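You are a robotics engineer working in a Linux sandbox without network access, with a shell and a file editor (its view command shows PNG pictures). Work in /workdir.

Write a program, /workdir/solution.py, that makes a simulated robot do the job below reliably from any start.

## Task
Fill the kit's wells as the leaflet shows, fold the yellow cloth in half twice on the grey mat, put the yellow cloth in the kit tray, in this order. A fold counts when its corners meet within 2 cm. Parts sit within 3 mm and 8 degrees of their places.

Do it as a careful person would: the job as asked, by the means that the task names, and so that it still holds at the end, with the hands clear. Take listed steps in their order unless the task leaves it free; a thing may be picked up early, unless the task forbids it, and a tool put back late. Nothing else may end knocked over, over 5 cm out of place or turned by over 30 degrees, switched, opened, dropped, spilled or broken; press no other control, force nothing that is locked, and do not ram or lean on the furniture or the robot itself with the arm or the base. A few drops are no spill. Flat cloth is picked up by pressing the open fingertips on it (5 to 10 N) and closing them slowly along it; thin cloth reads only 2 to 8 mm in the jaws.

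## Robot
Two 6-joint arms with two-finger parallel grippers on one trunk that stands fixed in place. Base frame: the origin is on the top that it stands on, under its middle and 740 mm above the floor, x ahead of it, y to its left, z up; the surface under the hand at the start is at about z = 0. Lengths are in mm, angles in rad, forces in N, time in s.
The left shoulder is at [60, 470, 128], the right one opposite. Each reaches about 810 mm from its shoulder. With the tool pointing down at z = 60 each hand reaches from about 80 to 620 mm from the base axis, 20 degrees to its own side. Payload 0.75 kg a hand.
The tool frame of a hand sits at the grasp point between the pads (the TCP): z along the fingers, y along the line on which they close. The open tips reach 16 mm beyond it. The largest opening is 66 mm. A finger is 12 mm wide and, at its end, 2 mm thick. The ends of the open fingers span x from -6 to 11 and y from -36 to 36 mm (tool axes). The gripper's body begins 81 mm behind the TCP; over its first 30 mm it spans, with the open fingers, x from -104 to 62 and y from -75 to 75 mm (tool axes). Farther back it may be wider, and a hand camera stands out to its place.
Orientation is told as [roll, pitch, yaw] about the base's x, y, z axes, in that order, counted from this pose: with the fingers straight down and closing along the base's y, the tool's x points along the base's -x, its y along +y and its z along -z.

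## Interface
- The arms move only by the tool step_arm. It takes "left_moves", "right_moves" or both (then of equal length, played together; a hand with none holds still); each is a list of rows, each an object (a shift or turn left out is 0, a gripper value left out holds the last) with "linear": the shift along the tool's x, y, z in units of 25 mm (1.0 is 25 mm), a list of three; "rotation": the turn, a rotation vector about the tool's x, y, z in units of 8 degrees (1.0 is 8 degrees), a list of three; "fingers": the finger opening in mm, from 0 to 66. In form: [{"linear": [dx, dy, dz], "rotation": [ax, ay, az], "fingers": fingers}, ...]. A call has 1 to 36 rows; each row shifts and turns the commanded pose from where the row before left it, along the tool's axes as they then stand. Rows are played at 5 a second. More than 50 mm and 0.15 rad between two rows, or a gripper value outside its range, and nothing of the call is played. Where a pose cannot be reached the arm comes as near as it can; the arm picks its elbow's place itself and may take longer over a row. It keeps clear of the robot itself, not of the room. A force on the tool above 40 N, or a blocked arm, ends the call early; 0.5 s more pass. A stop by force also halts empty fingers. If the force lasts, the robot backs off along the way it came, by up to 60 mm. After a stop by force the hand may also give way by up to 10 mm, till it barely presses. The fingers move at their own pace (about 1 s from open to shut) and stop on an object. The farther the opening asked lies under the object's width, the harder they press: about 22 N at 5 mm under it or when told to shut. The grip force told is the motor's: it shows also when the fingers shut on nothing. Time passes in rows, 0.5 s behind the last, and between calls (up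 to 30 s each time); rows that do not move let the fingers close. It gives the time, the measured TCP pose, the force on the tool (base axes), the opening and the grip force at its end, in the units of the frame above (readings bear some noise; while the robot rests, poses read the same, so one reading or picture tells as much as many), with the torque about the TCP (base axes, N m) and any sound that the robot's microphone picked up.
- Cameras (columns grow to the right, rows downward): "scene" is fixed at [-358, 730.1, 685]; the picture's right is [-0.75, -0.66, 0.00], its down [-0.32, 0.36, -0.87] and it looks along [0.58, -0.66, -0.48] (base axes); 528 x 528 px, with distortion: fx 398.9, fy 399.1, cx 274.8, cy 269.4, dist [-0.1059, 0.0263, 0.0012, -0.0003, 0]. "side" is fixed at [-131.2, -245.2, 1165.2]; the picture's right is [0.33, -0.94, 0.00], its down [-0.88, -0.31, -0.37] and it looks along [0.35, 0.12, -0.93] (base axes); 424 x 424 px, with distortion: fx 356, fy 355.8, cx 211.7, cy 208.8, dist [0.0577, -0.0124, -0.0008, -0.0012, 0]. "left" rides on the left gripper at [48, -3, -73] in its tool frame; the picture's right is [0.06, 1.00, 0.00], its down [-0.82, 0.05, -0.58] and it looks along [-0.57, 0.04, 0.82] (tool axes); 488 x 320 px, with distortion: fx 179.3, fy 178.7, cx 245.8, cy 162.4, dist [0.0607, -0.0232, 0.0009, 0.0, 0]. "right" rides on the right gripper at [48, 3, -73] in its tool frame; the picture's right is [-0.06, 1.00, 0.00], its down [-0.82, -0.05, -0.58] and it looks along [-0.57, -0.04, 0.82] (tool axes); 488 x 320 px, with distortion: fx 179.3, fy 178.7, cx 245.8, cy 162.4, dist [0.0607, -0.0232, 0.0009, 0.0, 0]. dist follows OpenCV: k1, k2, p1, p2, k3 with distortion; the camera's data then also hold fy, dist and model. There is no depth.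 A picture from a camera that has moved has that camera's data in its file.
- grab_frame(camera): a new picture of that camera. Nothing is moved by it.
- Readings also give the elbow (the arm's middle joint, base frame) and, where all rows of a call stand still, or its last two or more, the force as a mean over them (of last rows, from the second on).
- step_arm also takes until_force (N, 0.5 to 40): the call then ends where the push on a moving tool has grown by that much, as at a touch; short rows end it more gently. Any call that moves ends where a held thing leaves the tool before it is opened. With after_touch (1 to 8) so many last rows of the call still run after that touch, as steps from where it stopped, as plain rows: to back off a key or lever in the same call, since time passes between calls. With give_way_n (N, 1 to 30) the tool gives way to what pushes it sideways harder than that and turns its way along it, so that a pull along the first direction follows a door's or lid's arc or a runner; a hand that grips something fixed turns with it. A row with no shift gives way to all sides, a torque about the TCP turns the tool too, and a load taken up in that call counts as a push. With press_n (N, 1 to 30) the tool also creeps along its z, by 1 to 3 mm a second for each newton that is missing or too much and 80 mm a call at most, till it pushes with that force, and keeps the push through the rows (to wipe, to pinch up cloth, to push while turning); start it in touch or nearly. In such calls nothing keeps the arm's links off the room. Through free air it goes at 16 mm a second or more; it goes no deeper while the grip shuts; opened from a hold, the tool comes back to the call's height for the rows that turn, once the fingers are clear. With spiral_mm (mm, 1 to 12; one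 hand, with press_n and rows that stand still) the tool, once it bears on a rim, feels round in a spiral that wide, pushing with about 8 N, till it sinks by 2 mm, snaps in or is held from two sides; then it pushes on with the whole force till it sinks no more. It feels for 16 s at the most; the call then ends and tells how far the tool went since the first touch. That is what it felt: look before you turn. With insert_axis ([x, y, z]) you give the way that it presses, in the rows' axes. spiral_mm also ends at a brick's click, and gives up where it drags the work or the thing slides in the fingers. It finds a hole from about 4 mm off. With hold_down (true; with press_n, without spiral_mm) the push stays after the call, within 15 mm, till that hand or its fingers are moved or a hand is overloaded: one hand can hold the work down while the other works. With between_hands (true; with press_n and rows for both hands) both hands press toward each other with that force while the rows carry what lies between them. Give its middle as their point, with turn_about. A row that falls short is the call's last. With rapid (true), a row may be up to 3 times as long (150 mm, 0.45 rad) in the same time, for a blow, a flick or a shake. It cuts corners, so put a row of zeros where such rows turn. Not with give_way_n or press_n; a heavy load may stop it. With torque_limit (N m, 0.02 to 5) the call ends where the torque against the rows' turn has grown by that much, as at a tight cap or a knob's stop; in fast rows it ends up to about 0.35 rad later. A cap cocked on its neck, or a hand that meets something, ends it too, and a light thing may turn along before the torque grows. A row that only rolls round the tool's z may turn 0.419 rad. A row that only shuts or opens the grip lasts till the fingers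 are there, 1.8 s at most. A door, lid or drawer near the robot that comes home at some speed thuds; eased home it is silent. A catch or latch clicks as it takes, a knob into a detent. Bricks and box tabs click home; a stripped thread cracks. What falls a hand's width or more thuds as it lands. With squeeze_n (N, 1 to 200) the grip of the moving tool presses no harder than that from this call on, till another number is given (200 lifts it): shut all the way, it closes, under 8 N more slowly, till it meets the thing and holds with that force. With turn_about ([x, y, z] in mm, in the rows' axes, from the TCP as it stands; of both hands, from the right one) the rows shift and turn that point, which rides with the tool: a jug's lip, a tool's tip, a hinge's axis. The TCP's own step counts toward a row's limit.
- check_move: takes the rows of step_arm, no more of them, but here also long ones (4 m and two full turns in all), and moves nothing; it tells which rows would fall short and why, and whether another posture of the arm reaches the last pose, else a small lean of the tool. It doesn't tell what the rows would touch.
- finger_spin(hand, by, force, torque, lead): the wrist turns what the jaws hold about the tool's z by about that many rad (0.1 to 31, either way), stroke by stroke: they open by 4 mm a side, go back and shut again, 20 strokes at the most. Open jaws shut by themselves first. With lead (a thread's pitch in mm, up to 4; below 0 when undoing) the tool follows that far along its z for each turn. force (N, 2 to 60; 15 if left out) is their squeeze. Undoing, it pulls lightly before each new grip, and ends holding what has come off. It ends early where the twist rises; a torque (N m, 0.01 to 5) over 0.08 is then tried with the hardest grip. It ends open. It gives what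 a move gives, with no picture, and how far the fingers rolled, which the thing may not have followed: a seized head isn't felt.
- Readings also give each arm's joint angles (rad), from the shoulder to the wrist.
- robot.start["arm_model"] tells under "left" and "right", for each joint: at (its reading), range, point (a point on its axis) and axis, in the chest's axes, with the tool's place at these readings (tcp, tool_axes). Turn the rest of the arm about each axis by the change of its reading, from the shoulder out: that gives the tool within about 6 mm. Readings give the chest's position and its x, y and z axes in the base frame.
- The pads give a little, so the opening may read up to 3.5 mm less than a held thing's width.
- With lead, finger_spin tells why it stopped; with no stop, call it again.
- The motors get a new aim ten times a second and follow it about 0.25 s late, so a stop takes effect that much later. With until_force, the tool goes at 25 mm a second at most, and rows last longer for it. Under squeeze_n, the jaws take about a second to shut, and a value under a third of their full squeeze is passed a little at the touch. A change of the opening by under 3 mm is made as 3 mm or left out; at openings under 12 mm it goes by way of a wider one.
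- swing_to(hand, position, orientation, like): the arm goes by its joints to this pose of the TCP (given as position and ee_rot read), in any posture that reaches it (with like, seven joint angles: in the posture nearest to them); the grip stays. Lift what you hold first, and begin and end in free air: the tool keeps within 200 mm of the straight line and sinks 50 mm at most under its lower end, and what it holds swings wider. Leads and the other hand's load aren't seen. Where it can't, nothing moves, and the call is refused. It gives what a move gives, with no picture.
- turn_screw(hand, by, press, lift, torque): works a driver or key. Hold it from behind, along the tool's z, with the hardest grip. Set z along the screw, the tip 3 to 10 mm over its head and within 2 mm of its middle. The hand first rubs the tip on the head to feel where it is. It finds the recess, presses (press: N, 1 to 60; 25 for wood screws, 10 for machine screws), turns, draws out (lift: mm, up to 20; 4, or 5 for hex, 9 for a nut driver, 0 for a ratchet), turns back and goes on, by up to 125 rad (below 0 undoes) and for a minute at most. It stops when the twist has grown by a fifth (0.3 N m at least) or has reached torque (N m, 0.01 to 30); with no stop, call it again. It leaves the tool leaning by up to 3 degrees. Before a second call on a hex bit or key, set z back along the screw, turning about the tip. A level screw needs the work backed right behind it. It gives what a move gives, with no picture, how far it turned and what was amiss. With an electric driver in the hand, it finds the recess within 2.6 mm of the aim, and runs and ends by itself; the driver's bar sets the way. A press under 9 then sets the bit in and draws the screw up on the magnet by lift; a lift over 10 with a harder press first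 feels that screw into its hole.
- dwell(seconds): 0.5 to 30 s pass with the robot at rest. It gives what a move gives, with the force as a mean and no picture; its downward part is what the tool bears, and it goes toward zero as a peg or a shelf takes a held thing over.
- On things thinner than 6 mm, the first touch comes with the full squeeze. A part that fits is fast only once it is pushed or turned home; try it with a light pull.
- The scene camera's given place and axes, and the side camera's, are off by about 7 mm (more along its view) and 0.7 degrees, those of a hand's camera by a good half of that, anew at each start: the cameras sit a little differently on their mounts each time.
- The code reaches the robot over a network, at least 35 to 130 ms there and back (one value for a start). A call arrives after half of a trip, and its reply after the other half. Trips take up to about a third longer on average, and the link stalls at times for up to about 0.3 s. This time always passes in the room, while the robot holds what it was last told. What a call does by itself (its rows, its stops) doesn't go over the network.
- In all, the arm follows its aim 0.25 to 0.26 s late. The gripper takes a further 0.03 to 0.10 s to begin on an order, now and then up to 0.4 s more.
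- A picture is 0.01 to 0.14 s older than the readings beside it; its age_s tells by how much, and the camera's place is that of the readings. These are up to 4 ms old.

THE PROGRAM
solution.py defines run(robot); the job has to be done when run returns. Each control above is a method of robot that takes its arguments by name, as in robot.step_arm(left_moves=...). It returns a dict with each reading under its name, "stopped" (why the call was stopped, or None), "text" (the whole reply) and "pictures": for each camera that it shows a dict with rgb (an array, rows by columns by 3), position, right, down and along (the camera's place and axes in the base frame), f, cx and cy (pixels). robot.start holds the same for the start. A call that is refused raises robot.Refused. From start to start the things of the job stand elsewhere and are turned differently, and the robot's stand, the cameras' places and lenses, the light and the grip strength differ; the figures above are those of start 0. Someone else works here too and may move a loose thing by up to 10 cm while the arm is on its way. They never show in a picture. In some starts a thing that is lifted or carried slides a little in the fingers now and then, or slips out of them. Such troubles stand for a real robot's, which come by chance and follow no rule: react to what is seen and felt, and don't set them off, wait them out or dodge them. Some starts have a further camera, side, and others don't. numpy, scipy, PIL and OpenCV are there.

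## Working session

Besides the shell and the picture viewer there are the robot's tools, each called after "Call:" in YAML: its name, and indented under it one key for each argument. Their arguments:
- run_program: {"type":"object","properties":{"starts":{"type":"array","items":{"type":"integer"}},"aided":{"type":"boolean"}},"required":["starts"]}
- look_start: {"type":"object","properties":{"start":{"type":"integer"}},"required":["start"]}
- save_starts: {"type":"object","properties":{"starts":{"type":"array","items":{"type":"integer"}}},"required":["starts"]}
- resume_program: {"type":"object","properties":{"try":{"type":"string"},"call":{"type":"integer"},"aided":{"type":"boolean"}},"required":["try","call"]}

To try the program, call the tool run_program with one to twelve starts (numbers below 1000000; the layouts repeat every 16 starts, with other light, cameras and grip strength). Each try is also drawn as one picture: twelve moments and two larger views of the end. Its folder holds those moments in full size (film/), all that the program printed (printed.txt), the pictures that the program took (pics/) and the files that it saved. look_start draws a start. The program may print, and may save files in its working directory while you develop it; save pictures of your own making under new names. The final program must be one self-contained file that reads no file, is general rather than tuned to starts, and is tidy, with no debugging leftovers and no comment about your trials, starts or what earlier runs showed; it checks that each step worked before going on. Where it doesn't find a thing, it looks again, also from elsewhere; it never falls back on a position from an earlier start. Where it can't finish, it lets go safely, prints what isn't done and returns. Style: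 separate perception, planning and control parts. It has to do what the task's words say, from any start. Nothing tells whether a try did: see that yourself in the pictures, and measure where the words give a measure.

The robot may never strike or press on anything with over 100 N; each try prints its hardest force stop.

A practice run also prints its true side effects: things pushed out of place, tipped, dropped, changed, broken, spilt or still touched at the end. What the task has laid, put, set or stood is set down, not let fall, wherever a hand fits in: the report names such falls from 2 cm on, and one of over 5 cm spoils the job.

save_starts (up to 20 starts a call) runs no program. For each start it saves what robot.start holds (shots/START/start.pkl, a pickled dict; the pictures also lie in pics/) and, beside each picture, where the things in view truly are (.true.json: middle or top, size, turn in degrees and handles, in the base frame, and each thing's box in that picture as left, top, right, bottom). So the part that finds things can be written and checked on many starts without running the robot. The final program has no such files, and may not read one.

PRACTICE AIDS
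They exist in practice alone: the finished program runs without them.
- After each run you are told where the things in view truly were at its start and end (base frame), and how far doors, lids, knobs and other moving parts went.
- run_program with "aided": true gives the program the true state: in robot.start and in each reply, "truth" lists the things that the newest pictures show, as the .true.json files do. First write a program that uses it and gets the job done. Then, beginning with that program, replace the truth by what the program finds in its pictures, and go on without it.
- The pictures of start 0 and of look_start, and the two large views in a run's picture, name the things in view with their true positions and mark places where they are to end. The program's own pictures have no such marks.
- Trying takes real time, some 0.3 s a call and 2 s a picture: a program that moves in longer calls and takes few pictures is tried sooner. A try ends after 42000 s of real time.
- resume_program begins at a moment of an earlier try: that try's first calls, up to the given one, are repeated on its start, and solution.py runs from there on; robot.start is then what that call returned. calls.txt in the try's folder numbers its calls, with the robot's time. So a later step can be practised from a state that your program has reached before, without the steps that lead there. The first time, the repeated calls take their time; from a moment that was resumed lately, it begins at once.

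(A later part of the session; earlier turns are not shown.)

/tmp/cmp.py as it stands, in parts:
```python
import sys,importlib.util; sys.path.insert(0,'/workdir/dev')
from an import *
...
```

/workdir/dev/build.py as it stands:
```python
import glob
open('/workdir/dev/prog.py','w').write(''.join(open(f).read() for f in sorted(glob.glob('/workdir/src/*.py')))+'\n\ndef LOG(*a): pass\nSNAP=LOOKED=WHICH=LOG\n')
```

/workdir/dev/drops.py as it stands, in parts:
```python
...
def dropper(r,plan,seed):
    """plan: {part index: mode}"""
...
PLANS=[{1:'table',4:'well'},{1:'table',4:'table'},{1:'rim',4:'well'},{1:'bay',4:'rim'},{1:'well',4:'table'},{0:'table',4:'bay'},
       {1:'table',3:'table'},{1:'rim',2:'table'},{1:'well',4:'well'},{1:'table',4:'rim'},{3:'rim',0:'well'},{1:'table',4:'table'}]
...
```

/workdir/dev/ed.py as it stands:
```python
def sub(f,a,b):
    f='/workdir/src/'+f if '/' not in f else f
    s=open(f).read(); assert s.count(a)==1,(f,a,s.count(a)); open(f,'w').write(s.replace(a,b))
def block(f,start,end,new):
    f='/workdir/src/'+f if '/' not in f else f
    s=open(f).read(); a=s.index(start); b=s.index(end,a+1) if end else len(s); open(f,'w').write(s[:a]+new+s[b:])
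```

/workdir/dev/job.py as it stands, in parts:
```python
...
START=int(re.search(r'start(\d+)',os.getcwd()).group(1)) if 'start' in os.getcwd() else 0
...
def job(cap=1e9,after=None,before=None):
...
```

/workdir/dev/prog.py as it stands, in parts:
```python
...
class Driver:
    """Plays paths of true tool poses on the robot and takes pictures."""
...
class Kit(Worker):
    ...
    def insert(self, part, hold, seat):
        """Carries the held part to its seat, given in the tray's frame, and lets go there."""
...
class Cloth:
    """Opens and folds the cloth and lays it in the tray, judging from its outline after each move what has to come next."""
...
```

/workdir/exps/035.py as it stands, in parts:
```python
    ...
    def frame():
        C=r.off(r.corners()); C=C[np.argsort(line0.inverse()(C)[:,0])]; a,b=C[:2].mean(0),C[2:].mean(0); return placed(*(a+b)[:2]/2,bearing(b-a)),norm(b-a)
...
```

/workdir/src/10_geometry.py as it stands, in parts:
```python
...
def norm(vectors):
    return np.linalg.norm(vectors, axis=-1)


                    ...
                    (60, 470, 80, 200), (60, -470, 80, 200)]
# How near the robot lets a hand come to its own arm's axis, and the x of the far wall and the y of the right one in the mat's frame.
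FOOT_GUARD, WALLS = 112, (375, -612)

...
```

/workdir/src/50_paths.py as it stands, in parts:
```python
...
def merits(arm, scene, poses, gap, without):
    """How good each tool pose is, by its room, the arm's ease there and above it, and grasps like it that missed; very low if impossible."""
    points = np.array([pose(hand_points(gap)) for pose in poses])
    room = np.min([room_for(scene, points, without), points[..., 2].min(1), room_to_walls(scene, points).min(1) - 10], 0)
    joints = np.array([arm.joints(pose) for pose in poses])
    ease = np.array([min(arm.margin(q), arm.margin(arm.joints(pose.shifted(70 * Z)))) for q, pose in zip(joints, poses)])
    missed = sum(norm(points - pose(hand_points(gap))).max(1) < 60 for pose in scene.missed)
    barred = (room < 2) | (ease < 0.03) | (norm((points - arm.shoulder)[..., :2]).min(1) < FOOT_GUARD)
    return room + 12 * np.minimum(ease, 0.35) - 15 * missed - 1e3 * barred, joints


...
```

```bash
cd /workdir; cat > /tmp/e.py <<'E'
import sys; sys.path.insert(0,'/workdir/dev')
from ed import *
sub('50_paths.py','''    barred = (room < 2) | (ease < 0.03) | (norm((points - arm.shoulder)[..., :2]).min(1) < FOOT_GUARD)
''','''    at_foot = (norm((points - arm.shoulder)[..., :2]) < FOOT_GUARD[0]) & (points[..., 2] < FOOT_GUARD[1])
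    barred = (room < 2) | (ease < 0.03) | at_foot.any(1)
''')
sub('10_geometry.py','''# How near the robot lets a hand come to its own arm's axis, and the x of the far wall and the y of the right one in the mat's frame.
FOOT_GUARD, WALLS = 112, (375, -612)''','''# The radius and height round an arm's foot within which the robot stops its hand.
FOOT_GUARD = 112, 200
# The x of the far wall and the y of the right one, in the mat's frame.
WALLS = 375, -612''')
E
python3 /tmp/e.py; python3 dev/build.py; python3 /tmp/cmp.py; cat dev/drykit.py; cat dev/dryjob.py
```

```text
0 putty jar yaws 30 75 pitch 0 room 16.0 16.0 foot 107.0 271.0 walls 155.0
0 putty jar yaws 15 75 pitch 0 room 16.0 16.0 foot 112.0 271.0 walls 153.0
1 dust brush yaws 45 60 pitch -25 room 16.0 16.0 foot 353.0 88.0 walls 182.0
1 dust brush yaws 45 90 pitch -25 room 16.0 16.0 foot 353.0 126.0 walls 182.0
2 spray bottle yaws 15 59 pitch 0 room 16.0 16.0 foot 399.0 320.0 walls 14.0
2 spray bottle yaws 45 89 pitch 0 room 16.0 16.0 foot 393.0 315.0 walls 30.0
8 dust brush yaws 135 105 pitch -12 room 16.0 15.5 foot 376.0 103.0 walls 284.0
8 dust brush yaws 105 90 pitch 0 room 16.0 11.5 foot 396.0 122.0 walls 290.0
11 dust brush yaws 60 60 pitch -25 room 16.0 16.0 foot 360.0 87.0 walls 197.0
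11 dust brush yaws 150 90 pitch 0 room 16.0 11.5 foot 416.0 152.0 walls 190.0
"""drykit.py START: the parts' course under the drop bench on the kinematic mock, with perception stubbed"""
import sys,os,json,glob; sys.path.insert(0,'/workdir/dev')
N=int(sys.argv[1]); os.makedirs(f'/tmp/dry_start{N}',exist_ok=True); os.chdir(f'/tmp/dry_start{N}')
from mock import *
k=N%16; arms,sc=pickle.load(open('/workdir/dev/scenes.pkl','rb'))[k]; start=pickle.load(open(f'/workdir/shots/{k}/start.pkl','rb'))
start['truth']=[t for f in glob.glob(f'/workdir/shots/{k}/pics/*.true.json') for t in (lambda j: j if isinstance(j,list) else j.get('things',j.get('truth')))(json.load(open(f)))]
T={t['name']:t for t in start['truth'] if 'centre' in t}; where={p:Pose(at_height(T[p.name]['centre'],0)) for p in PARTS}; sc.parts={p:where[p] for p in PARTS}; sc.seated=[]
m=Mock(start); cur=[None]; rep0=m.reply; put0=Kit.put_in
def reply():
    r=rep0()
    if m.gap['right']<1 and cur[0]: r['right_finger_gap']=2*cur[0].radius_at(cur[0].grip_height)-3; r['right_gripper_force']=30
    return r
m.reply=reply
def put(kit,part): cur[0]=part; put0(kit,part)
Kit.put_in=put; find0=Kit.find
class Parts(dict):
    def pop(s,p):
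        pose=dict.pop(s,p); where[p]=sc.let_down(p,placed(*pose.p[:2],bearing(pose.R[:,2]),95*DEG*(pose.tilt>.5))); 
        if sc.floor_at(pose.p) and not pose.leans: where[p]=Pose(at_height(pose.p,28.5))
        return pose
sc.parts=Parts(sc.parts)
def survey(d):
    for n,h in d.hands.items(): h.arm=d.arms[n]=arms[n]
    d.move(PARKS); return sc,None
P.survey=survey; P.search_lost_part=lambda v,p,s: where[p]; P.fit_resting_part=lambda v,p,pose: pose; P.fit_held_part=lambda v,p,t,h: h
P.fit_tray=lambda v,t,spread=3: t; P.is_seen_at=lambda *a: True
g={}; exec(open('/workdir/solution.py').read(),g); g['run'](m)
print(''.join(l[:170].rstrip()+'\n' for l in open('log.txt') if any(w in l for w in ('BENCH','again','HINDERED','Error','line'+' '))))
"""dryjob.py START: solution.py under its harness on the mock, with made-up outlines"""
import sys,os,json,glob; sys.path.insert(0,'/workdir/dev')
N=int(sys.argv[1]); os.makedirs(f'/tmp/dry_start{N}',exist_ok=True); os.chdir(f'/tmp/dry_start{N}')
from mock import *
k=N%16; arms,sc=pickle.load(open('/workdir/dev/scenes.pkl','rb'))[2]; sc.parts={p:sc.tray*p.well for p in PARTS}; sc.seated=list(PARTS)
start=pickle.load(open(f'/workdir/shots/2/start.pkl','rb'))
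start['truth']=[t for f in glob.glob(f'/workdir/shots/2/pics/*.true.json') for t in (lambda j: j if isinstance(j,list) else j.get('things',j.get('truth')))(json.load(open(f)))]
sq=ClothPlanner(arms,sc).square; flat=outline_of(sq*Pose([-25,-20,0])*placed(0,0,.3),148,148)
strip=outline_of(STRIP_PLACES[0]*Pose(-54*X),74,148); packet=outline_of(PACKET_PLACES[0]*Pose(-60*X),72,74)
heap=outline_of(sq*Pose([-75,-70,0]),70,70); after=dict(pull=flat,peel=outline_of(placed(297,304,80*DEG),148,76),shift=outline_of(placed(230,140,64*DEG),148,76),smooth=outline_of(gate_of(sc)*Pose([-115,-10,0]),74,74),stow=outline_of(sc.tray*Pose(-32*X),74,74)); after.update({'first fold':strip,'second fold':packet})
def survey(d):
    for n,h in d.hands.items(): h.arm=d.arms[n]=arms[n]
    d.move(PARKS); return sc,heap
last=[heap]; make0=Cloth.make
def make(c,m): make0(c,m); last[0]=after.get(m.kind,flat)
Cloth.make=make; P.survey=survey; Kit.fill=Kit.check_tray=lambda k: None; P.Outline=lambda *a: copy.copy(last[0])
g={}; exec(open('/workdir/solution.py').read(),g); g['run'](Mock(start))
print(''.join(l[:170].rstrip()+'\n' for l in open('log.txt') if not any(w in l for w in ('touch','PULL','pinched'))))
```

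```bash
cd /workdir; cat > /tmp/e.py <<'E'
import sys; sys.path.insert(0,'/workdir/dev')
from ed import *
sub('50_paths.py','''    at_foot = (norm((points - arm.shoulder)[..., :2]) < FOOT_GUARD[0]) & (points[..., 2] < FOOT_GUARD[1])
    barred = (room < 2) | (ease < 0.03) | at_foot.any(1)
''','''    barred = (room < 2) | (ease < 0.03) | (norm((points - arm.shoulder)[..., :2]).min(1) < FOOT_GUARD)
''')
sub('10_geometry.py','''# The radius and height round an arm's foot within which the robot stops its hand.
FOOT_GUARD = 112, 200''','''# How near the robot lets a hand come to the axis of its own arm's foot.
FOOT_GUARD = 110''')
sub('/workdir/dev/drykit.py','lambda v,p,s: where[p]','lambda v,p,s,least: where[p]')
E
python3 /tmp/e.py; python3 dev/build.py
cat >> dev/drops.py <<'E'
def mixed(cap,plain_from):
    """starts below plain_from: drops, no cloth; the others: the plain job"""
    def before(r):
        play0=P.Driver.play
        def play(d,*a,**k):
            if r.time>cap: raise TimeUp
            return play0(d,*a,**k)
        P.Driver.play=play
        if START<plain_from:
            dropper(r,PLANS[START%12],START)
            def stop(*a): raise TimeUp
            P.Cloth.fold_twice=stop
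    return job(1e9,None,before)
E
cat > solution.py <<'E'
import sys; sys.path.insert(0,'/workdir/dev')
from drops import *
run=mixed(820,240)
E
(python3 dev/drykit.py 234 2>&1 | tail -22) ; python3 dev/dryjob.py 240 2>&1 | tail -8
```

```text
[51 64s] again air blower (array([ 322.9, -379.7,   21.3]), 95, -118)
[54 67s] BENCH truth air blower {'centre': [317, -406, 49], 'tilt': 0}
[62 74s] BENCH set down [ 300. -450.    0.] 0 pitch 42
[68 86s] BENCH let go [ 300.9 -450.1   -0.9] 1
[74 94s] again air blower (array([ 300.9, -450.1,    0. ]), 0, 0)
[76 96s] BENCH truth air blower {'centre': [317, -406, 49], 'tilt': 0}
[96 118s] BENCH in air blower
[114 136s] BENCH in dust brush
[130 153s] BENCH drop spray bottle table [ 339.1 -328.    17.1] 50 -102
[130 153s] HINDERED spray bottle bench 53.2
[142 173s] again spray bottle (array([ 339.1, -328. ,   22.2]), 95, -102)
[145 176s] BENCH truth spray bottle {'centre': [329, -301, 51], 'tilt': 0}
[153 184s] BENCH set down [ 405. -390.    0.] 0 pitch 42
[159 195s] BENCH let go [ 405.5 -389.7   -1.5] 0
[165 205s] again spray bottle (array([ 405.5, -389.7,    0. ]), 0, 0)
[167 207s] BENCH truth spray bottle {'centre': [329, -301, 51], 'tilt': 0}
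[190 233s] BENCH in spray bottle
[213 255s] BENCH in putty jar
  File "/workdir/dev/prog.py", line 2629, in run
  File "/workdir/dev/prog.py", line 2537, in __init__
AttributeError: 'NoneType' object has no attribute 'centre'

[89 126s] MOVE stow -17 {'right': (array([171.3,  44.7,   4.2]), array([ 11.,  14., -98.]), array([   0.,    0., -100.]))}
[95 136s] stands r [0. 0. 0.]
[98 136s] clasp down [[-56, -80, 5], [-55, 4, 1], [-1, 20, 9], [-177, -9, 1]] [[0, 0, 0]] [38.0] 63.0
[101 138s] stow pinch [[-31, -82, 5], [-30, 2, 1], [24, 18, 9], [-152, -11, 1]] [[0, 0, 9]] [5.0] 63.0
[116 155s] RESULT stow pairs [56, 85, 115, 123, 140, 178] C [[-412, 89, 5], [-353, 150, 1], [-303, 125, 9], [-451, 224, 1]] 63.0 | seen 24 [148, 148, 148, 148] 0.1 0.7 ok
[116 155s] PRINT Done: the wells are filled, and the cloth is folded twice and lies in the tray.
[116 155s] real 3
```

```bash
cd /workdir && cat solution.py && python3 dev/build.py && cat dev/drops.py && ls runs | tail -15
```

```text
import sys; sys.path.insert(0,'/workdir/dev')
from drops import *
run=mixed(820,240)
"""bench: lets parts fall on purpose, to practise the recovery"""
from job import *
def truth_of(r,part):
    t=r.truth.get(part.name,{}); return {k:(ints(r.off(v)) if k=='centre' else v) for k,v in t.items() if k in ('centre','tilt_deg','tilt','turn_deg','top_z')}
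def dropper(r,plan,seed):
    """plan: {part index: mode}"""
    insert0,put0,find0,down0=P.Kit.insert,P.Kit.put_in,P.Kit.find,P.Kit.set_down; todo=dict(plan); rng=np.random.default_rng(seed)
    def place_for(k,part,hold,mode):
        sc,arm=k.scene,k.hand.arm; well=sc.tray*part.well; here=(k.hand.pose*hold).p
        for _ in range(3000):
            yaw,spin=rng.uniform(-np.pi,np.pi,2)
            if mode=='table':
                s=rng.random(); spot=here*s+(1-s)*well.p+rng.normal(0,30,3); tilt=(62 if part is PARTS[4] else 50)*DEG
                lying=sc.let_down(part,placed(*spot[:2],yaw,95*DEG)).shifted(15*heading(yaw))
                if sc.floor_at(spot) or room_for(sc,lying(part.rings(np.arange(0,part.height,4)))[None]+Z,[part])[0]<6: continue
                pose=sc.let_down(part,placed(*spot[:2],yaw,tilt)).shifted(5*Z)
            elif mode=='bay':
                spot=sc.tray([rng.uniform(-20,25),rng.uniform(-60,40),0]); pose=sc.let_down(part,placed(*spot[:2],yaw,(62 if part is PARTS[4] else 50)*DEG)).shifted(5*Z)
            elif mode=='well': pose=Pose(at_height(well.p+rng.uniform(8,15)*heading(yaw),40))
            elif mode=='rim': pose=Pose(sc.tray([TRAY_RIM[0]+rng.uniform(3,8),part.well_y+rng.uniform(-10,10),42]))
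            pose=pose*placed(0,0,spin); tool=pose*hold.inverse()
            if merits(arm,sc,[tool],open_gap(part),[part])[0][0]>3 and abs(arm.joints(tool)[5]-k.hand.joints[5])<1.6: return pose
    def insert(k,part,hold,seat):
        mode=todo.pop(PARTS.index(part),None)
        pose=mode and place_for(k,part,hold,mode)
        if not pose:
            if mode: r.say('BENCH no place',mode)
            return insert0(k,part,hold,seat)
        k.load=hold(part.hull); tool=pose*hold.inverse(); k.move(k.hand.goal.shifted(40*Z),speed=80); k.travel(tool.shifted(25*Z),without=[part]); k.move(tool,speed=40)
        k.driver.grip({'right':open_gap(part)}); k.scene.parts[part]=pose; r.say('BENCH drop',part.name,mode,pose.p,round(pose.tilt/DEG),round(bearing(pose.R[:,2])/DEG))
        raise Hindered('bench')
    def put_in(k,part):
        try: put0(k,part); r.say('BENCH in',part.name)
        except Unfinished as e:
            r.say('BENCH FAILED',part.name,e); k.driver.retire(); k.scene.parts.setdefault(part,k.scene.tray*part.well)
        r.kit_end=r.time
    def find(k,part,likely):
        try: find0(k,part,likely)
        finally: r.say('BENCH truth',part.name,truth_of(r,part))
    def set_down(k,part,hold,place):
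        r.say('BENCH set down',place.p,round(place.tilt/DEG),'pitch',round(np.arctan2(-hold.R[2,0],-hold.R[2,2])/DEG)); down0(k,part,hold,place); r.say('BENCH let go',k.scene.parts[part].p,round(k.scene.parts[part].tilt/DEG))
    P.Kit.insert,P.Kit.put_in,P.Kit.find,P.Kit.set_down=insert,put_in,find,set_down
PLANS=[{1:'table',4:'well'},{1:'table',4:'table'},{1:'rim',4:'well'},{1:'bay',4:'rim'},{1:'well',4:'table'},{0:'table',4:'bay'},
       {1:'table',3:'table'},{1:'rim',2:'table'},{1:'well',4:'well'},{1:'table',4:'rim'},{3:'rim',0:'well'},{1:'table',4:'table'}]
def bench(cloth_time):
    def before(r): dropper(r,PLANS[START%12],START)
    def after(r,c,kind):
        if r.time>r.kit_end+cloth_time and (c.form==0 or c.spoilt): raise TimeUp
    return job(1e9,after,before)
def mixed(cap,plain_from):
    """starts below plain_from: drops, no cloth; the others: the plain job"""
    def before(r):
        play0=P.Driver.play
        def play(d,*a,**k):
            if r.time>cap: raise TimeUp
            return play0(d,*a,**k)
        P.Driver.play=play
        if START<plain_from:
            dropper(r,PLANS[START%12],START)
            def stop(*a): raise TimeUp
            P.Cloth.fold_twice=stop
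    return job(1e9,None,before)
056_start214
057_start214
058_start214
059_start228
059_start229
059_start230
059_start231
059_start232
059_start233
059_start234
059_start235
059_start236
059_start237
059_start238
059_start239
```

Call:
run_program:
  starts: [228,230,232,234,235,236,237,240,241,242,243,249]
  aided: true

```text
start 228: the program ran to its end; ended at 541 s after 268 calls; force stops 0; side effects: none; picture: runs/060_start228/film.png
truly, at the start (base frame, mm): swab tube middle [264.0, -8.0, 42.0], turned 162.0 degrees; air blower middle [323.0, -110.0, 49.0], turned -92.0 degrees; dust brush middle [325.0, -4.0, 35.0], turned -9.0 degrees; spray bottle middle [334.0, -186.0, 51.0], turned 121.0 degrees; putty jar middle [325.0, -302.0, 23.0], turned 23.0 degrees; yellow cloth middle [151.0, 102.0, 20.0], its own corners [[68.0, 150.0, 6.0], [132.0, 86.0, 1.0], [170.0, -30.0, 27.0], [228.0, 200.0, 1.0]], 31% lying open; grey mat top [272.0, -70.0, 0.0], turned -90.0 degrees; kit tray top [93.0, -220.0, 4.0], turned -90.0 degrees; leaflet middle [500.0, -136.0, 133.0], turned -92.0 degrees; kit tray middle [125.0, -220.0, 15.0], turned -90.0 degrees
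truly, at the end (base frame, mm): swab tube middle [225.0, -278.0, 46.0], turned 148.0 degrees; air blower middle [226.0, -229.0, 54.0], turned -67.0 degrees; dust brush middle [225.0, -319.0, 39.0], turned -39.0 degrees; spray bottle middle [225.0, -122.0, 55.0], turned 136.0 degrees; putty jar middle [227.0, -175.0, 27.0], turned 148.0 degrees; yellow cloth middle [151.0, 102.0, 20.0], its own corners [[68.0, 150.0, 6.0], [132.0, 86.0, 1.0], [170.0, -30.0, 27.0], [228.0, 200.0, 1.0]], 31% lying open; grey mat top [272.0, -70.0, 0.0], turned -90.0 degrees; kit tray top [93.0, -220.0, 4.0], turned -90.0 degrees; kit tray middle [125.0, -220.0, 15.0], turned -90.0 degrees; leaflet middle [500.0, -136.0, 133.0], turned -92.0 degrees

start 230: the program ran to its end; ended at 350 s after 202 calls; force stops 0; side effects: none; picture: runs/060_start230/film.png
truly, at the start (base frame, mm): swab tube middle [247.0, -26.0, 42.0], turned 55.0 degrees; air blower middle [333.0, -232.0, 49.0], turned -8.0 degrees; dust brush middle [361.0, -5.0, 35.0], turned 151.0 degrees; spray bottle middle [268.0, -422.0, 51.0], turned -173.0 degrees; putty jar middle [376.0, -393.0, 23.0], turned -88.0 degrees; yellow cloth middle [208.0, 52.0, 21.0], its own corners [[151.0, 126.0, 6.0], [201.0, 50.0, 1.0], [159.0, 36.0, 39.0], [279.0, 141.0, 1.0]], 26% lying open; grey mat top [272.0, -70.0, 0.0], turned -90.0 degrees; kit tray top [93.0, -220.0, 4.0], turned -90.0 degrees; scrap tray middle [237.0, 685.0, 12.0], turned -90.0 degrees; kit tray middle [125.0, -220.0, 15.0], turned -90.0 degrees; leaflet middle [436.0, 860.0, 133.0], turned -90.0 degrees; new charging board middle [107.0, 700.0, 15.0], turned -90.0 degrees; parts board middle [107.0, 700.0, 7.0], turned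 -90.0 degrees; leaflet middle [526.0, -70.0, 133.0], turned -90.0 degrees
truly, at the end (base frame, mm): swab tube middle [225.0, -278.0, 46.0], turned 41.0 degrees; air blower middle [225.0, -230.0, 53.0], turned -142.0 degrees; dust brush middle [225.0, -318.0, 39.0], turned 120.0 degrees; spray bottle middle [225.0, -122.0, 55.0], turned -127.0 degrees; putty jar middle [227.0, -174.0, 27.0], turned -58.0 degrees; yellow cloth middle [208.0, 52.0, 21.0], its own corners [[151.0, 126.0, 6.0], [201.0, 50.0, 1.0], [159.0, 36.0, 39.0], [279.0, 141.0, 1.0]], 26% lying open; grey mat top [272.0, -70.0, 0.0], turned -90.0 degrees; kit tray top [93.0, -220.0, 4.0], turned -90.0 degrees; kit tray middle [125.0, -220.0, 15.0], turned -90.0 degrees; leaflet middle [526.0, -70.0, 133.0], turned -90.0 degrees

start 232: the program ran to its end; ended at 695 s after 299 calls; force stops 0; side effects: none; picture: runs/060_start232/film.png
truly, at the start (base frame, mm): swab tube middle [286.0, -36.0, 42.0], turned 13.0 degrees; air blower middle [366.0, -389.0, 49.0], turned -4.0 degrees; dust brush middle [224.0, -36.0, 35.0], turned 114.0 degrees; spray bottle middle [278.0, -337.0, 51.0], turned 106.0 degrees; putty jar middle [311.0, -190.0, 23.0], turned 74.0 degrees; yellow cloth middle [176.0, 66.0, 20.0], its own corners [[96.0, 117.0, 1.0], [166.0, 70.0, 1.0], [130.0, 17.0, 16.0], [233.0, 173.0, 1.0]], 26% lying open; grey mat top [222.0, -70.0, 0.0], turned -90.0 degrees; kit tray top [43.0, -220.0, 4.0], turned -90.0 degrees; leaflet middle [476.0, -70.0, 133.0], turned -90.0 degrees; kit tray middle [75.0, -220.0, 15.0], turned -90.0 degrees
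truly, at the end (base frame, mm): swab tube middle [177.0, -276.0, 46.0], turned 8.0 degrees; air blower middle [175.0, -229.0, 53.0], turned -42.0 degrees; dust brush middle [176.0, -320.0, 39.0], turned 99.0 degrees; spray bottle middle [175.0, -122.0, 55.0], turned 151.0 degrees; putty jar middle [175.0, -174.0, 27.0], turned -156.0 degrees; yellow cloth middle [176.0, 66.0, 20.0], its own corners [[96.0, 117.0, 1.0], [166.0, 70.0, 1.0], [130.0, 17.0, 16.0], [233.0, 173.0, 1.0]], 26% lying open; grey mat top [222.0, -70.0, 0.0], turned -90.0 degrees; kit tray top [43.0, -220.0, 4.0], turned -90.0 degrees; leaflet middle [476.0, -70.0, 133.0], turned -90.0 degrees; kit tray middle [75.0, -220.0, 15.0], turned -90.0 degrees

start 234: the program ran to its end; ended at 515 s after 267 calls; force stops 0; side effects: none; picture: runs/060_start234/film.png
truly, at the start (base frame, mm): swab tube middle [300.0, -216.0, 42.0], turned 75.0 degrees; air blower middle [318.0, -405.0, 49.0], turned -74.0 degrees; dust brush middle [353.0, -128.0, 35.0], turned -60.0 degrees; spray bottle middle [329.0, -300.0, 51.0], turned -113.0 degrees; putty jar middle [378.0, -214.0, 23.0], turned -69.0 degrees; yellow cloth middle [139.0, 89.0, 23.0], its own corners [[79.0, 157.0, 14.0], [120.0, 85.0, 1.0], [68.0, 62.0, 7.0], [245.0, 115.0, 1.0]], 23% lying open; grey mat top [272.0, -70.0, 0.0], turned -90.0 degrees; kit tray top [93.0, -220.0, 4.0], turned -90.0 degrees; kit tray middle [125.0, -220.0, 15.0], turned -90.0 degrees; scrap tray middle [237.0, 685.0, 12.0], turned -90.0 degrees; leaflet middle [533.0, -81.0, 133.0], turned -90.0 degrees; leaflet middle [436.0, 860.0, 133.0], turned -90.0 degrees
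truly, at the end (base frame, mm): swab tube middle [226.0, -278.0, 46.0], turned 75.0 degrees; air blower middle [227.0, -230.0, 53.0], turned 28.0 degrees; dust brush middle [226.0, -320.0, 39.0], turned -76.0 degrees; spray bottle middle [226.0, -122.0, 55.0], turned 141.0 degrees; putty jar middle [225.0, -173.0, 27.0], turned -54.0 degrees; yellow cloth middle [139.0, 89.0, 23.0], its own corners [[79.0, 157.0, 14.0], [120.0, 85.0, 1.0], [68.0, 62.0, 7.0], [245.0, 115.0, 1.0]], 23% lying open; grey mat top [272.0, -70.0, 0.0], turned -90.0 degrees; kit tray top [93.0, -220.0, 4.0], turned -90.0 degrees; kit tray middle [125.0, -220.0, 15.0], turned -90.0 degrees; leaflet middle [533.0, -81.0, 133.0], turned -90.0 degrees

start 235: the program ran to its end; ended at 473 s after 257 calls; force stops 0; side effects: none; picture: runs/060_start235/film.png
truly, at the start (base frame, mm): swab tube middle [303.0, -67.0, 42.0], turned -129.0 degrees; air blower middle [231.0, -413.0, 49.0], turned 85.0 degrees; dust brush middle [389.0, -97.0, 35.0], turned -158.0 degrees; spray bottle middle [405.0, -331.0, 51.0], turned 56.0 degrees; putty jar middle [335.0, -170.0, 23.0], turned 34.0 degrees; yellow cloth middle [151.0, 38.0, 21.0], its own corners [[81.0, 98.0, 5.0], [137.0, 35.0, 1.0], [122.0, 3.0, 45.0], [184.0, 134.0, 1.0]], 23% lying open; grey mat top [272.0, -70.0, 0.0], turned -90.0 degrees; leaflet middle [526.0, -70.0, 133.0], turned -90.0 degrees; kit tray middle [125.0, -220.0, 15.0], turned -90.0 degrees
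truly, at the end (base frame, mm): swab tube middle [226.0, -278.0, 46.0], turned -144.0 degrees; air blower middle [226.0, -230.0, 53.0], turned -117.0 degrees; dust brush middle [227.0, -320.0, 39.0], turned 166.0 degrees; spray bottle middle [225.0, -122.0, 55.0], turned 101.0 degrees; putty jar middle [226.0, -175.0, 27.0], turned 49.0 degrees; yellow cloth middle [151.0, 38.0, 21.0], its own corners [[81.0, 98.0, 5.0], [137.0, 35.0, 1.0], [122.0, 3.0, 45.0], [184.0, 134.0, 1.0]], 23% lying open; grey mat top [272.0, -70.0, 0.0], turned -90.0 degrees; kit tray top [93.0, -220.0, 4.0], turned -90.0 degrees; kit tray middle [125.0, -220.0, 15.0], turned -90.0 degrees; leaflet middle [526.0, -70.0, 133.0], turned -90.0 degrees

start 236: the program ran to its end; ended at 484 s after 266 calls; force stops 0; side effects: none; picture: runs/060_start236/film.png
truly, at the start (base frame, mm): swab tube middle [353.0, 23.0, 42.0], turned 160.0 degrees; air blower middle [311.0, -51.0, 49.0], turned -8.0 degrees; dust brush middle [331.0, -145.0, 35.0], turned 135.0 degrees; spray bottle middle [376.0, -217.0, 51.0], turned -71.0 degrees; putty jar middle [376.0, -402.0, 23.0], turned -127.0 degrees; yellow cloth middle [113.0, 116.0, 20.0], its own corners [[45.0, 178.0, 4.0], [105.0, 121.0, 1.0], [67.0, 81.0, 35.0], [168.0, 216.0, 1.0]], 27% lying open; grey mat top [272.0, -70.0, 0.0], turned -90.0 degrees; kit tray top [93.0, -220.0, 4.0], turned -90.0 degrees; leaflet middle [528.0, -72.0, 133.0], turned -91.0 degrees; kit tray middle [125.0, -220.0, 15.0], turned -90.0 degrees
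truly, at the end (base frame, mm): swab tube middle [223.0, -279.0, 46.0], turned 143.0 degrees; air blower middle [223.0, -233.0, 53.0], turned -155.0 degrees; dust brush middle [218.0, -373.0, 27.0], turned 105.0 degrees; spray bottle middle [225.0, -125.0, 55.0], turned -41.0 degrees; putty jar middle [224.0, -178.0, 27.0], turned -14.0 degrees; yellow cloth middle [113.0, 116.0, 20.0], its own corners [[45.0, 178.0, 4.0], [105.0, 121.0, 1.0], [67.0, 81.0, 35.0], [168.0, 216.0, 1.0]], 27% lying open; grey mat top [272.0, -70.0, 0.0], turned -90.0 degrees; kit tray top [91.0, -222.0, 4.0], turned -90.0 degrees; kit tray middle [123.0, -222.0, 15.0], turned -90.0 degrees; leaflet middle [528.0, -72.0, 133.0], turned -91.0 degrees

start 237: the program ran to its end; ended at 562 s after 291 calls; force stops 0; side effects: none; picture: runs/060_start237/film.png
truly, at the start (base frame, mm): swab tube middle [338.0, 3.0, 42.0], turned 64.0 degrees; air blower middle [360.0, -377.0, 49.0], turned -96.0 degrees; dust brush middle [259.0, -16.0, 35.0], turned 178.0 degrees; spray bottle middle [315.0, -234.0, 51.0], turned -35.0 degrees; putty jar middle [324.0, -312.0, 23.0], turned 71.0 degrees; yellow cloth middle [169.0, 60.0, 20.0], its own corners [[102.0, 128.0, 1.0], [162.0, 65.0, 1.0], [119.0, 28.0, 29.0], [228.0, 160.0, 1.0]], 26% lying open; grey mat top [272.0, -70.0, 0.0], turned -90.0 degrees; kit tray top [93.0, -220.0, 4.0], turned -90.0 degrees; leaflet middle [507.0, -87.0, 133.0], turned -94.0 degrees; kit tray middle [125.0, -220.0, 15.0], turned -90.0 degrees
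truly, at the end (base frame, mm): swab tube middle [225.0, -278.0, 46.0], turned 50.0 degrees; air blower middle [225.0, -230.0, 53.0], turned -98.0 degrees; dust brush middle [226.0, -319.0, 39.0], turned 151.0 degrees; spray bottle middle [225.0, -122.0, 55.0], turned -20.0 degrees; putty jar middle [225.0, -175.0, 27.0], turned 98.0 degrees; yellow cloth middle [169.0, 60.0, 20.0], its own corners [[102.0, 128.0, 1.0], [162.0, 65.0, 1.0], [119.0, 28.0, 29.0], [228.0, 160.0, 1.0]], 26% lying open; grey mat top [272.0, -70.0, 0.0], turned -90.0 degrees; kit tray top [93.0, -220.0, 4.0], turned -90.0 degrees; kit tray middle [125.0, -220.0, 15.0], turned -90.0 degrees; leaflet middle [507.0, -87.0, 133.0], turned -94.0 degrees

start 240: the program ran to its end; ended at 820 s after 501 calls; force stops 0; side effects: kit cloth is still touched; picture: runs/060_start240/film.png
truly, at the start (base frame, mm): swab tube middle [387.0, -113.0, 42.0], turned -172.0 degrees; air blower middle [360.0, -43.0, 49.0], turned 151.0 degrees; dust brush middle [282.0, -16.0, 35.0], turned 162.0 degrees; spray bottle middle [383.0, -176.0, 51.0], turned 111.0 degrees; putty jar middle [234.0, -446.0, 23.0], turned 171.0 degrees; yellow cloth middle [123.0, 81.0, 19.0], its own corners [[64.0, 159.0, 2.0], [108.0, 85.0, 1.0], [104.0, -70.0, 18.0], [218.0, 158.0, 1.0]], 34% lying open; grey mat top [272.0, -70.0, 0.0], turned -90.0 degrees; kit tray top [93.0, -220.0, 4.0], turned -90.0 degrees; scrap tray middle [237.0, 685.0, 12.0], turned -90.0 degrees; kit tray middle [125.0, -220.0, 15.0], turned -90.0 degrees; leaflet middle [526.0, -70.0, 133.0], turned -90.0 degrees; leaflet middle [436.0, 860.0, 133.0], turned -90.0 degrees; new charging board middle [107.0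, 700.0, 15.0], turned -90.0 degrees; parts board middle [107.0, 700.0, 7.0], turned -90.0 degrees
truly, at the end (base frame, mm): swab tube middle [225.0, -278.0, 46.0], turned -156.0 degrees; air blower middle [225.0, -230.0, 53.0], turned 152.0 degrees; dust brush middle [226.0, -320.0, 39.0], turned 133.0 degrees; spray bottle middle [227.0, -122.0, 55.0], turned 126.0 degrees; putty jar middle [225.0, -174.0, 27.0], turned -128.0 degrees; yellow cloth middle [205.0, 109.0, 4.0], its own corners [[170.0, 198.0, 1.0], [177.0, 199.0, 12.0], [185.0, 204.0, 12.0], [184.0, 204.0, 14.0]], 27% lying open; grey mat top [272.0, -70.0, 0.0], turned -90.0 degrees; kit tray top [93.0, -220.0, 4.0], turned -90.0 degrees; kit tray middle [125.0, -220.0, 15.0], turned -90.0 degrees; leaflet middle [526.0, -70.0, 133.0], turned -90.0 degrees

start 241: the program ran to its end; ended at 823 s after 522 calls; force stops 0; side effects: none; picture: runs/060_start241/film.png
truly, at the start (base frame, mm): swab tube middle [222.0, -388.0, 42.0], turned 154.0 degrees; air blower middle [341.0, -320.0, 49.0], turned 7.0 degrees; dust brush middle [396.0, -107.0, 35.0], turned -61.0 degrees; spray bottle middle [252.0, -461.0, 51.0], turned 87.0 degrees; putty jar middle [422.0, -440.0, 23.0], turned -50.0 degrees; yellow cloth middle [159.0, 97.0, 20.0], its own corners [[88.0, 152.0, 15.0], [149.0, 95.0, 1.0], [111.0, 55.0, 19.0], [198.0, 194.0, 2.0]], 26% lying open; grey mat top [272.0, -70.0, 0.0], turned -90.0 degrees; kit tray top [93.0, -220.0, 4.0], turned -90.0 degrees; leaflet middle [526.0, -70.0, 133.0], turned -90.0 degrees; kit tray middle [125.0, -220.0, 15.0], turned -90.0 degrees
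truly, at the end (base frame, mm): swab tube middle [226.0, -278.0, 46.0], turned 169.0 degrees; air blower middle [225.0, -229.0, 53.0], turned 36.0 degrees; dust brush middle [225.0, -320.0, 39.0], turned -29.0 degrees; spray bottle middle [226.0, -120.0, 55.0], turned 147.0 degrees; putty jar middle [226.0, -173.0, 27.0], turned 8.0 degrees; yellow cloth middle [256.0, 166.0, 1.0], its own corners [[131.0, 329.0, 3.0], [94.0, 43.0, 1.0], [384.0, -1.0, 3.0], [399.0, 283.0, 1.0]], 100% lying open; grey mat top [272.0, -70.0, 0.0], turned -90.0 degrees; kit tray top [93.0, -220.0, 4.0], turned -90.0 degrees; kit tray middle [125.0, -220.0, 15.0], turned -90.0 degrees; leaflet middle [526.0, -70.0, 133.0], turned -90.0 degrees; scrap tray middle [237.0, 685.0, 12.0], turned -90.0 degrees

start 242: the program ran to its end; ended at 829 s after 529 calls; force stops 0; side effects: kit cloth is still touched; picture: runs/060_start242/film.png
truly, at the start (base frame, mm): swab tube middle [318.0, -190.0, 42.0], turned 9.0 degrees; air blower middle [322.0, -406.0, 49.0], turned 173.0 degrees; dust brush middle [314.0, -60.0, 35.0], turned -148.0 degrees; spray bottle middle [508.0, -360.0, 51.0], turned 13.0 degrees; putty jar middle [343.0, -321.0, 23.0], turned -48.0 degrees; yellow cloth middle [225.0, 87.0, 22.0], its own corners [[141.0, 137.0, 5.0], [207.0, 84.0, 1.0], [187.0, 32.0, 9.0], [271.0, 189.0, 1.0]], 26% lying open; grey mat top [272.0, -70.0, 0.0], turned -90.0 degrees; kit tray top [93.0, -220.0, 4.0], turned -90.0 degrees; kit tray middle [125.0, -220.0, 15.0], turned -90.0 degrees; scrap tray middle [237.0, 685.0, 12.0], turned -90.0 degrees; leaflet middle [436.0, 860.0, 133.0], turned -90.0 degrees; new charging board middle [107.0, 700.0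, 15.0], turned -90.0 degrees; parts board middle [107.0, 700.0, 7.0], turned -90.0 degrees
truly, at the end (base frame, mm): swab tube middle [225.0, -278.0, 46.0], turned 8.0 degrees; air blower middle [225.0, -230.0, 53.0], turned -144.0 degrees; dust brush middle [225.0, -319.0, 39.0], turned -164.0 degrees; spray bottle middle [226.0, -121.0, 55.0], turned 57.0 degrees; putty jar middle [225.0, -174.0, 27.0], turned -19.0 degrees; yellow cloth middle [297.0, 98.0, 10.0], its own corners [[308.0, 179.0, 1.0], [116.0, 90.0, 13.0], [347.0, -89.0, 1.0], [339.0, 146.0, 1.0]], 63% lying open; grey mat top [272.0, -70.0, 0.0], turned -90.0 degrees; kit tray top [93.0, -220.0, 4.0], turned -90.0 degrees; leaflet middle [494.0, 34.0, 133.0], turned -93.0 degrees; kit tray middle [125.0, -220.0, 15.0], turned -90.0 degrees

start 243: the program ran to its end; ended at 437 s after 297 calls; force stops 0; side effects: none; picture: runs/060_start243/film.png
truly, at the start (base frame, mm): swab tube middle [306.0, 11.0, 42.0], turned -102.0 degrees; air blower middle [336.0, -263.0, 49.0], turned 91.0 degrees; dust brush middle [398.0, -360.0, 35.0], turned -177.0 degrees; spray bottle middle [311.0, -344.0, 51.0], turned -143.0 degrees; putty jar middle [416.0, -433.0, 23.0], turned -75.0 degrees; yellow cloth middle [233.0, 100.0, 22.0], its own corners [[152.0, 150.0, 5.0], [220.0, 94.0, 1.0], [197.0, 60.0, 22.0], [280.0, 206.0, 1.0]], 24% lying open; grey mat top [272.0, -70.0, 0.0], turned -90.0 degrees; kit tray top [93.0, -220.0, 4.0], turned -90.0 degrees; leaflet middle [527.0, -95.0, 133.0], turned -91.0 degrees; kit tray middle [125.0, -220.0, 15.0], turned -90.0 degrees
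truly, at the end (base frame, mm): swab tube middle [225.0, -277.0, 46.0], turned -117.0 degrees; air blower middle [225.0, -229.0, 53.0], turned 105.0 degrees; dust brush middle [225.0, -319.0, 39.0], turned -153.0 degrees; spray bottle middle [225.0, -122.0, 55.0], turned -98.0 degrees; putty jar middle [225.0, -174.0, 27.0], turned -15.0 degrees; yellow cloth middle [87.0, -222.0, 7.0], its own corners [[9.0, -159.0, 12.0], [17.0, -155.0, 5.0], [17.0, -155.0, 7.0], [12.0, -153.0, 11.0]], 27% lying open; grey mat top [272.0, -70.0, 0.0], turned -90.0 degrees; kit tray top [93.0, -220.0, 4.0], turned -90.0 degrees; kit tray middle [125.0, -220.0, 15.0], turned -90.0 degrees; scrap tray middle [237.0, 685.0, 12.0], turned -90.0 degrees; parts board middle [107.0, 700.0, 7.0], turned -90.0 degrees; leaflet middle [527.0, -95.0, 133.0], turned -91.0 degrees
Done: the wells are filled, and the cloth is folded twice and lies in the tray.

start 249: the program ran to its end; ended at 437 s after 293 calls; force stops 0; side effects: none; picture: runs/060_start249/film.png
truly, at the start (base frame, mm): swab tube middle [353.0, -131.0, 42.0], turned 37.0 degrees; air blower middle [362.0, -301.0, 49.0], turned -117.0 degrees; dust brush middle [324.0, -407.0, 35.0], turned 98.0 degrees; spray bottle middle [355.0, 51.0, 51.0], turned -41.0 degrees; putty jar middle [282.0, -474.0, 23.0], turned -63.0 degrees; yellow cloth middle [197.0, 106.0, 20.0], its own corners [[131.0, 180.0, 4.0], [184.0, 104.0, 1.0], [154.0, 90.0, 33.0], [279.0, 196.0, 1.0]], 25% lying open; grey mat top [272.0, -70.0, 0.0], turned -90.0 degrees; kit tray top [93.0, -220.0, 4.0], turned -90.0 degrees; kit tray middle [125.0, -220.0, 15.0], turned -90.0 degrees; scrap tray middle [237.0,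 685.0, 12.0], turned -90.0 degrees; leaflet middle [511.0, -96.0, 133.0], turned -92.0 degrees; leaflet middle [436.0, 860.0, 133.0], turned -90.0 degrees
truly, at the end (base frame, mm): swab tube middle [225.0, -278.0, 46.0], turned 36.0 degrees; air blower middle [225.0, -230.0, 53.0], turned -162.0 degrees; dust brush middle [226.0, -320.0, 39.0], turned 129.0 degrees; spray bottle middle [227.0, -122.0, 55.0], turned -41.0 degrees; putty jar middle [226.0, -175.0, 27.0], turned -9.0 degrees; yellow cloth middle [89.0, -220.0, 7.0], its own corners [[16.0, -151.0, 12.0], [19.0, -152.0, 5.0], [22.0, -147.0, 5.0], [19.0, -148.0, 7.0]], 26% lying open; grey mat top [272.0, -70.0, 0.0], turned -90.0 degrees; kit tray top [93.0, -220.0, 4.0], turned -90.0 degrees; kit tray middle [125.0, -220.0, 15.0], turned -90.0 degrees; scrap tray middle [237.0, 685.0, 12.0], turned -90.0 degrees; new charging board middle [107.0, 700.0, 15.0], turned -90.0 degrees; leaflet middle [511.0, -96.0, 133.0], turned -92.0 degrees; parts board middle [107.0, 700.0, 7.0], turned -90.0 degrees
Done: the wells are filled, and the cloth is folded twice and lies in the tray.
```

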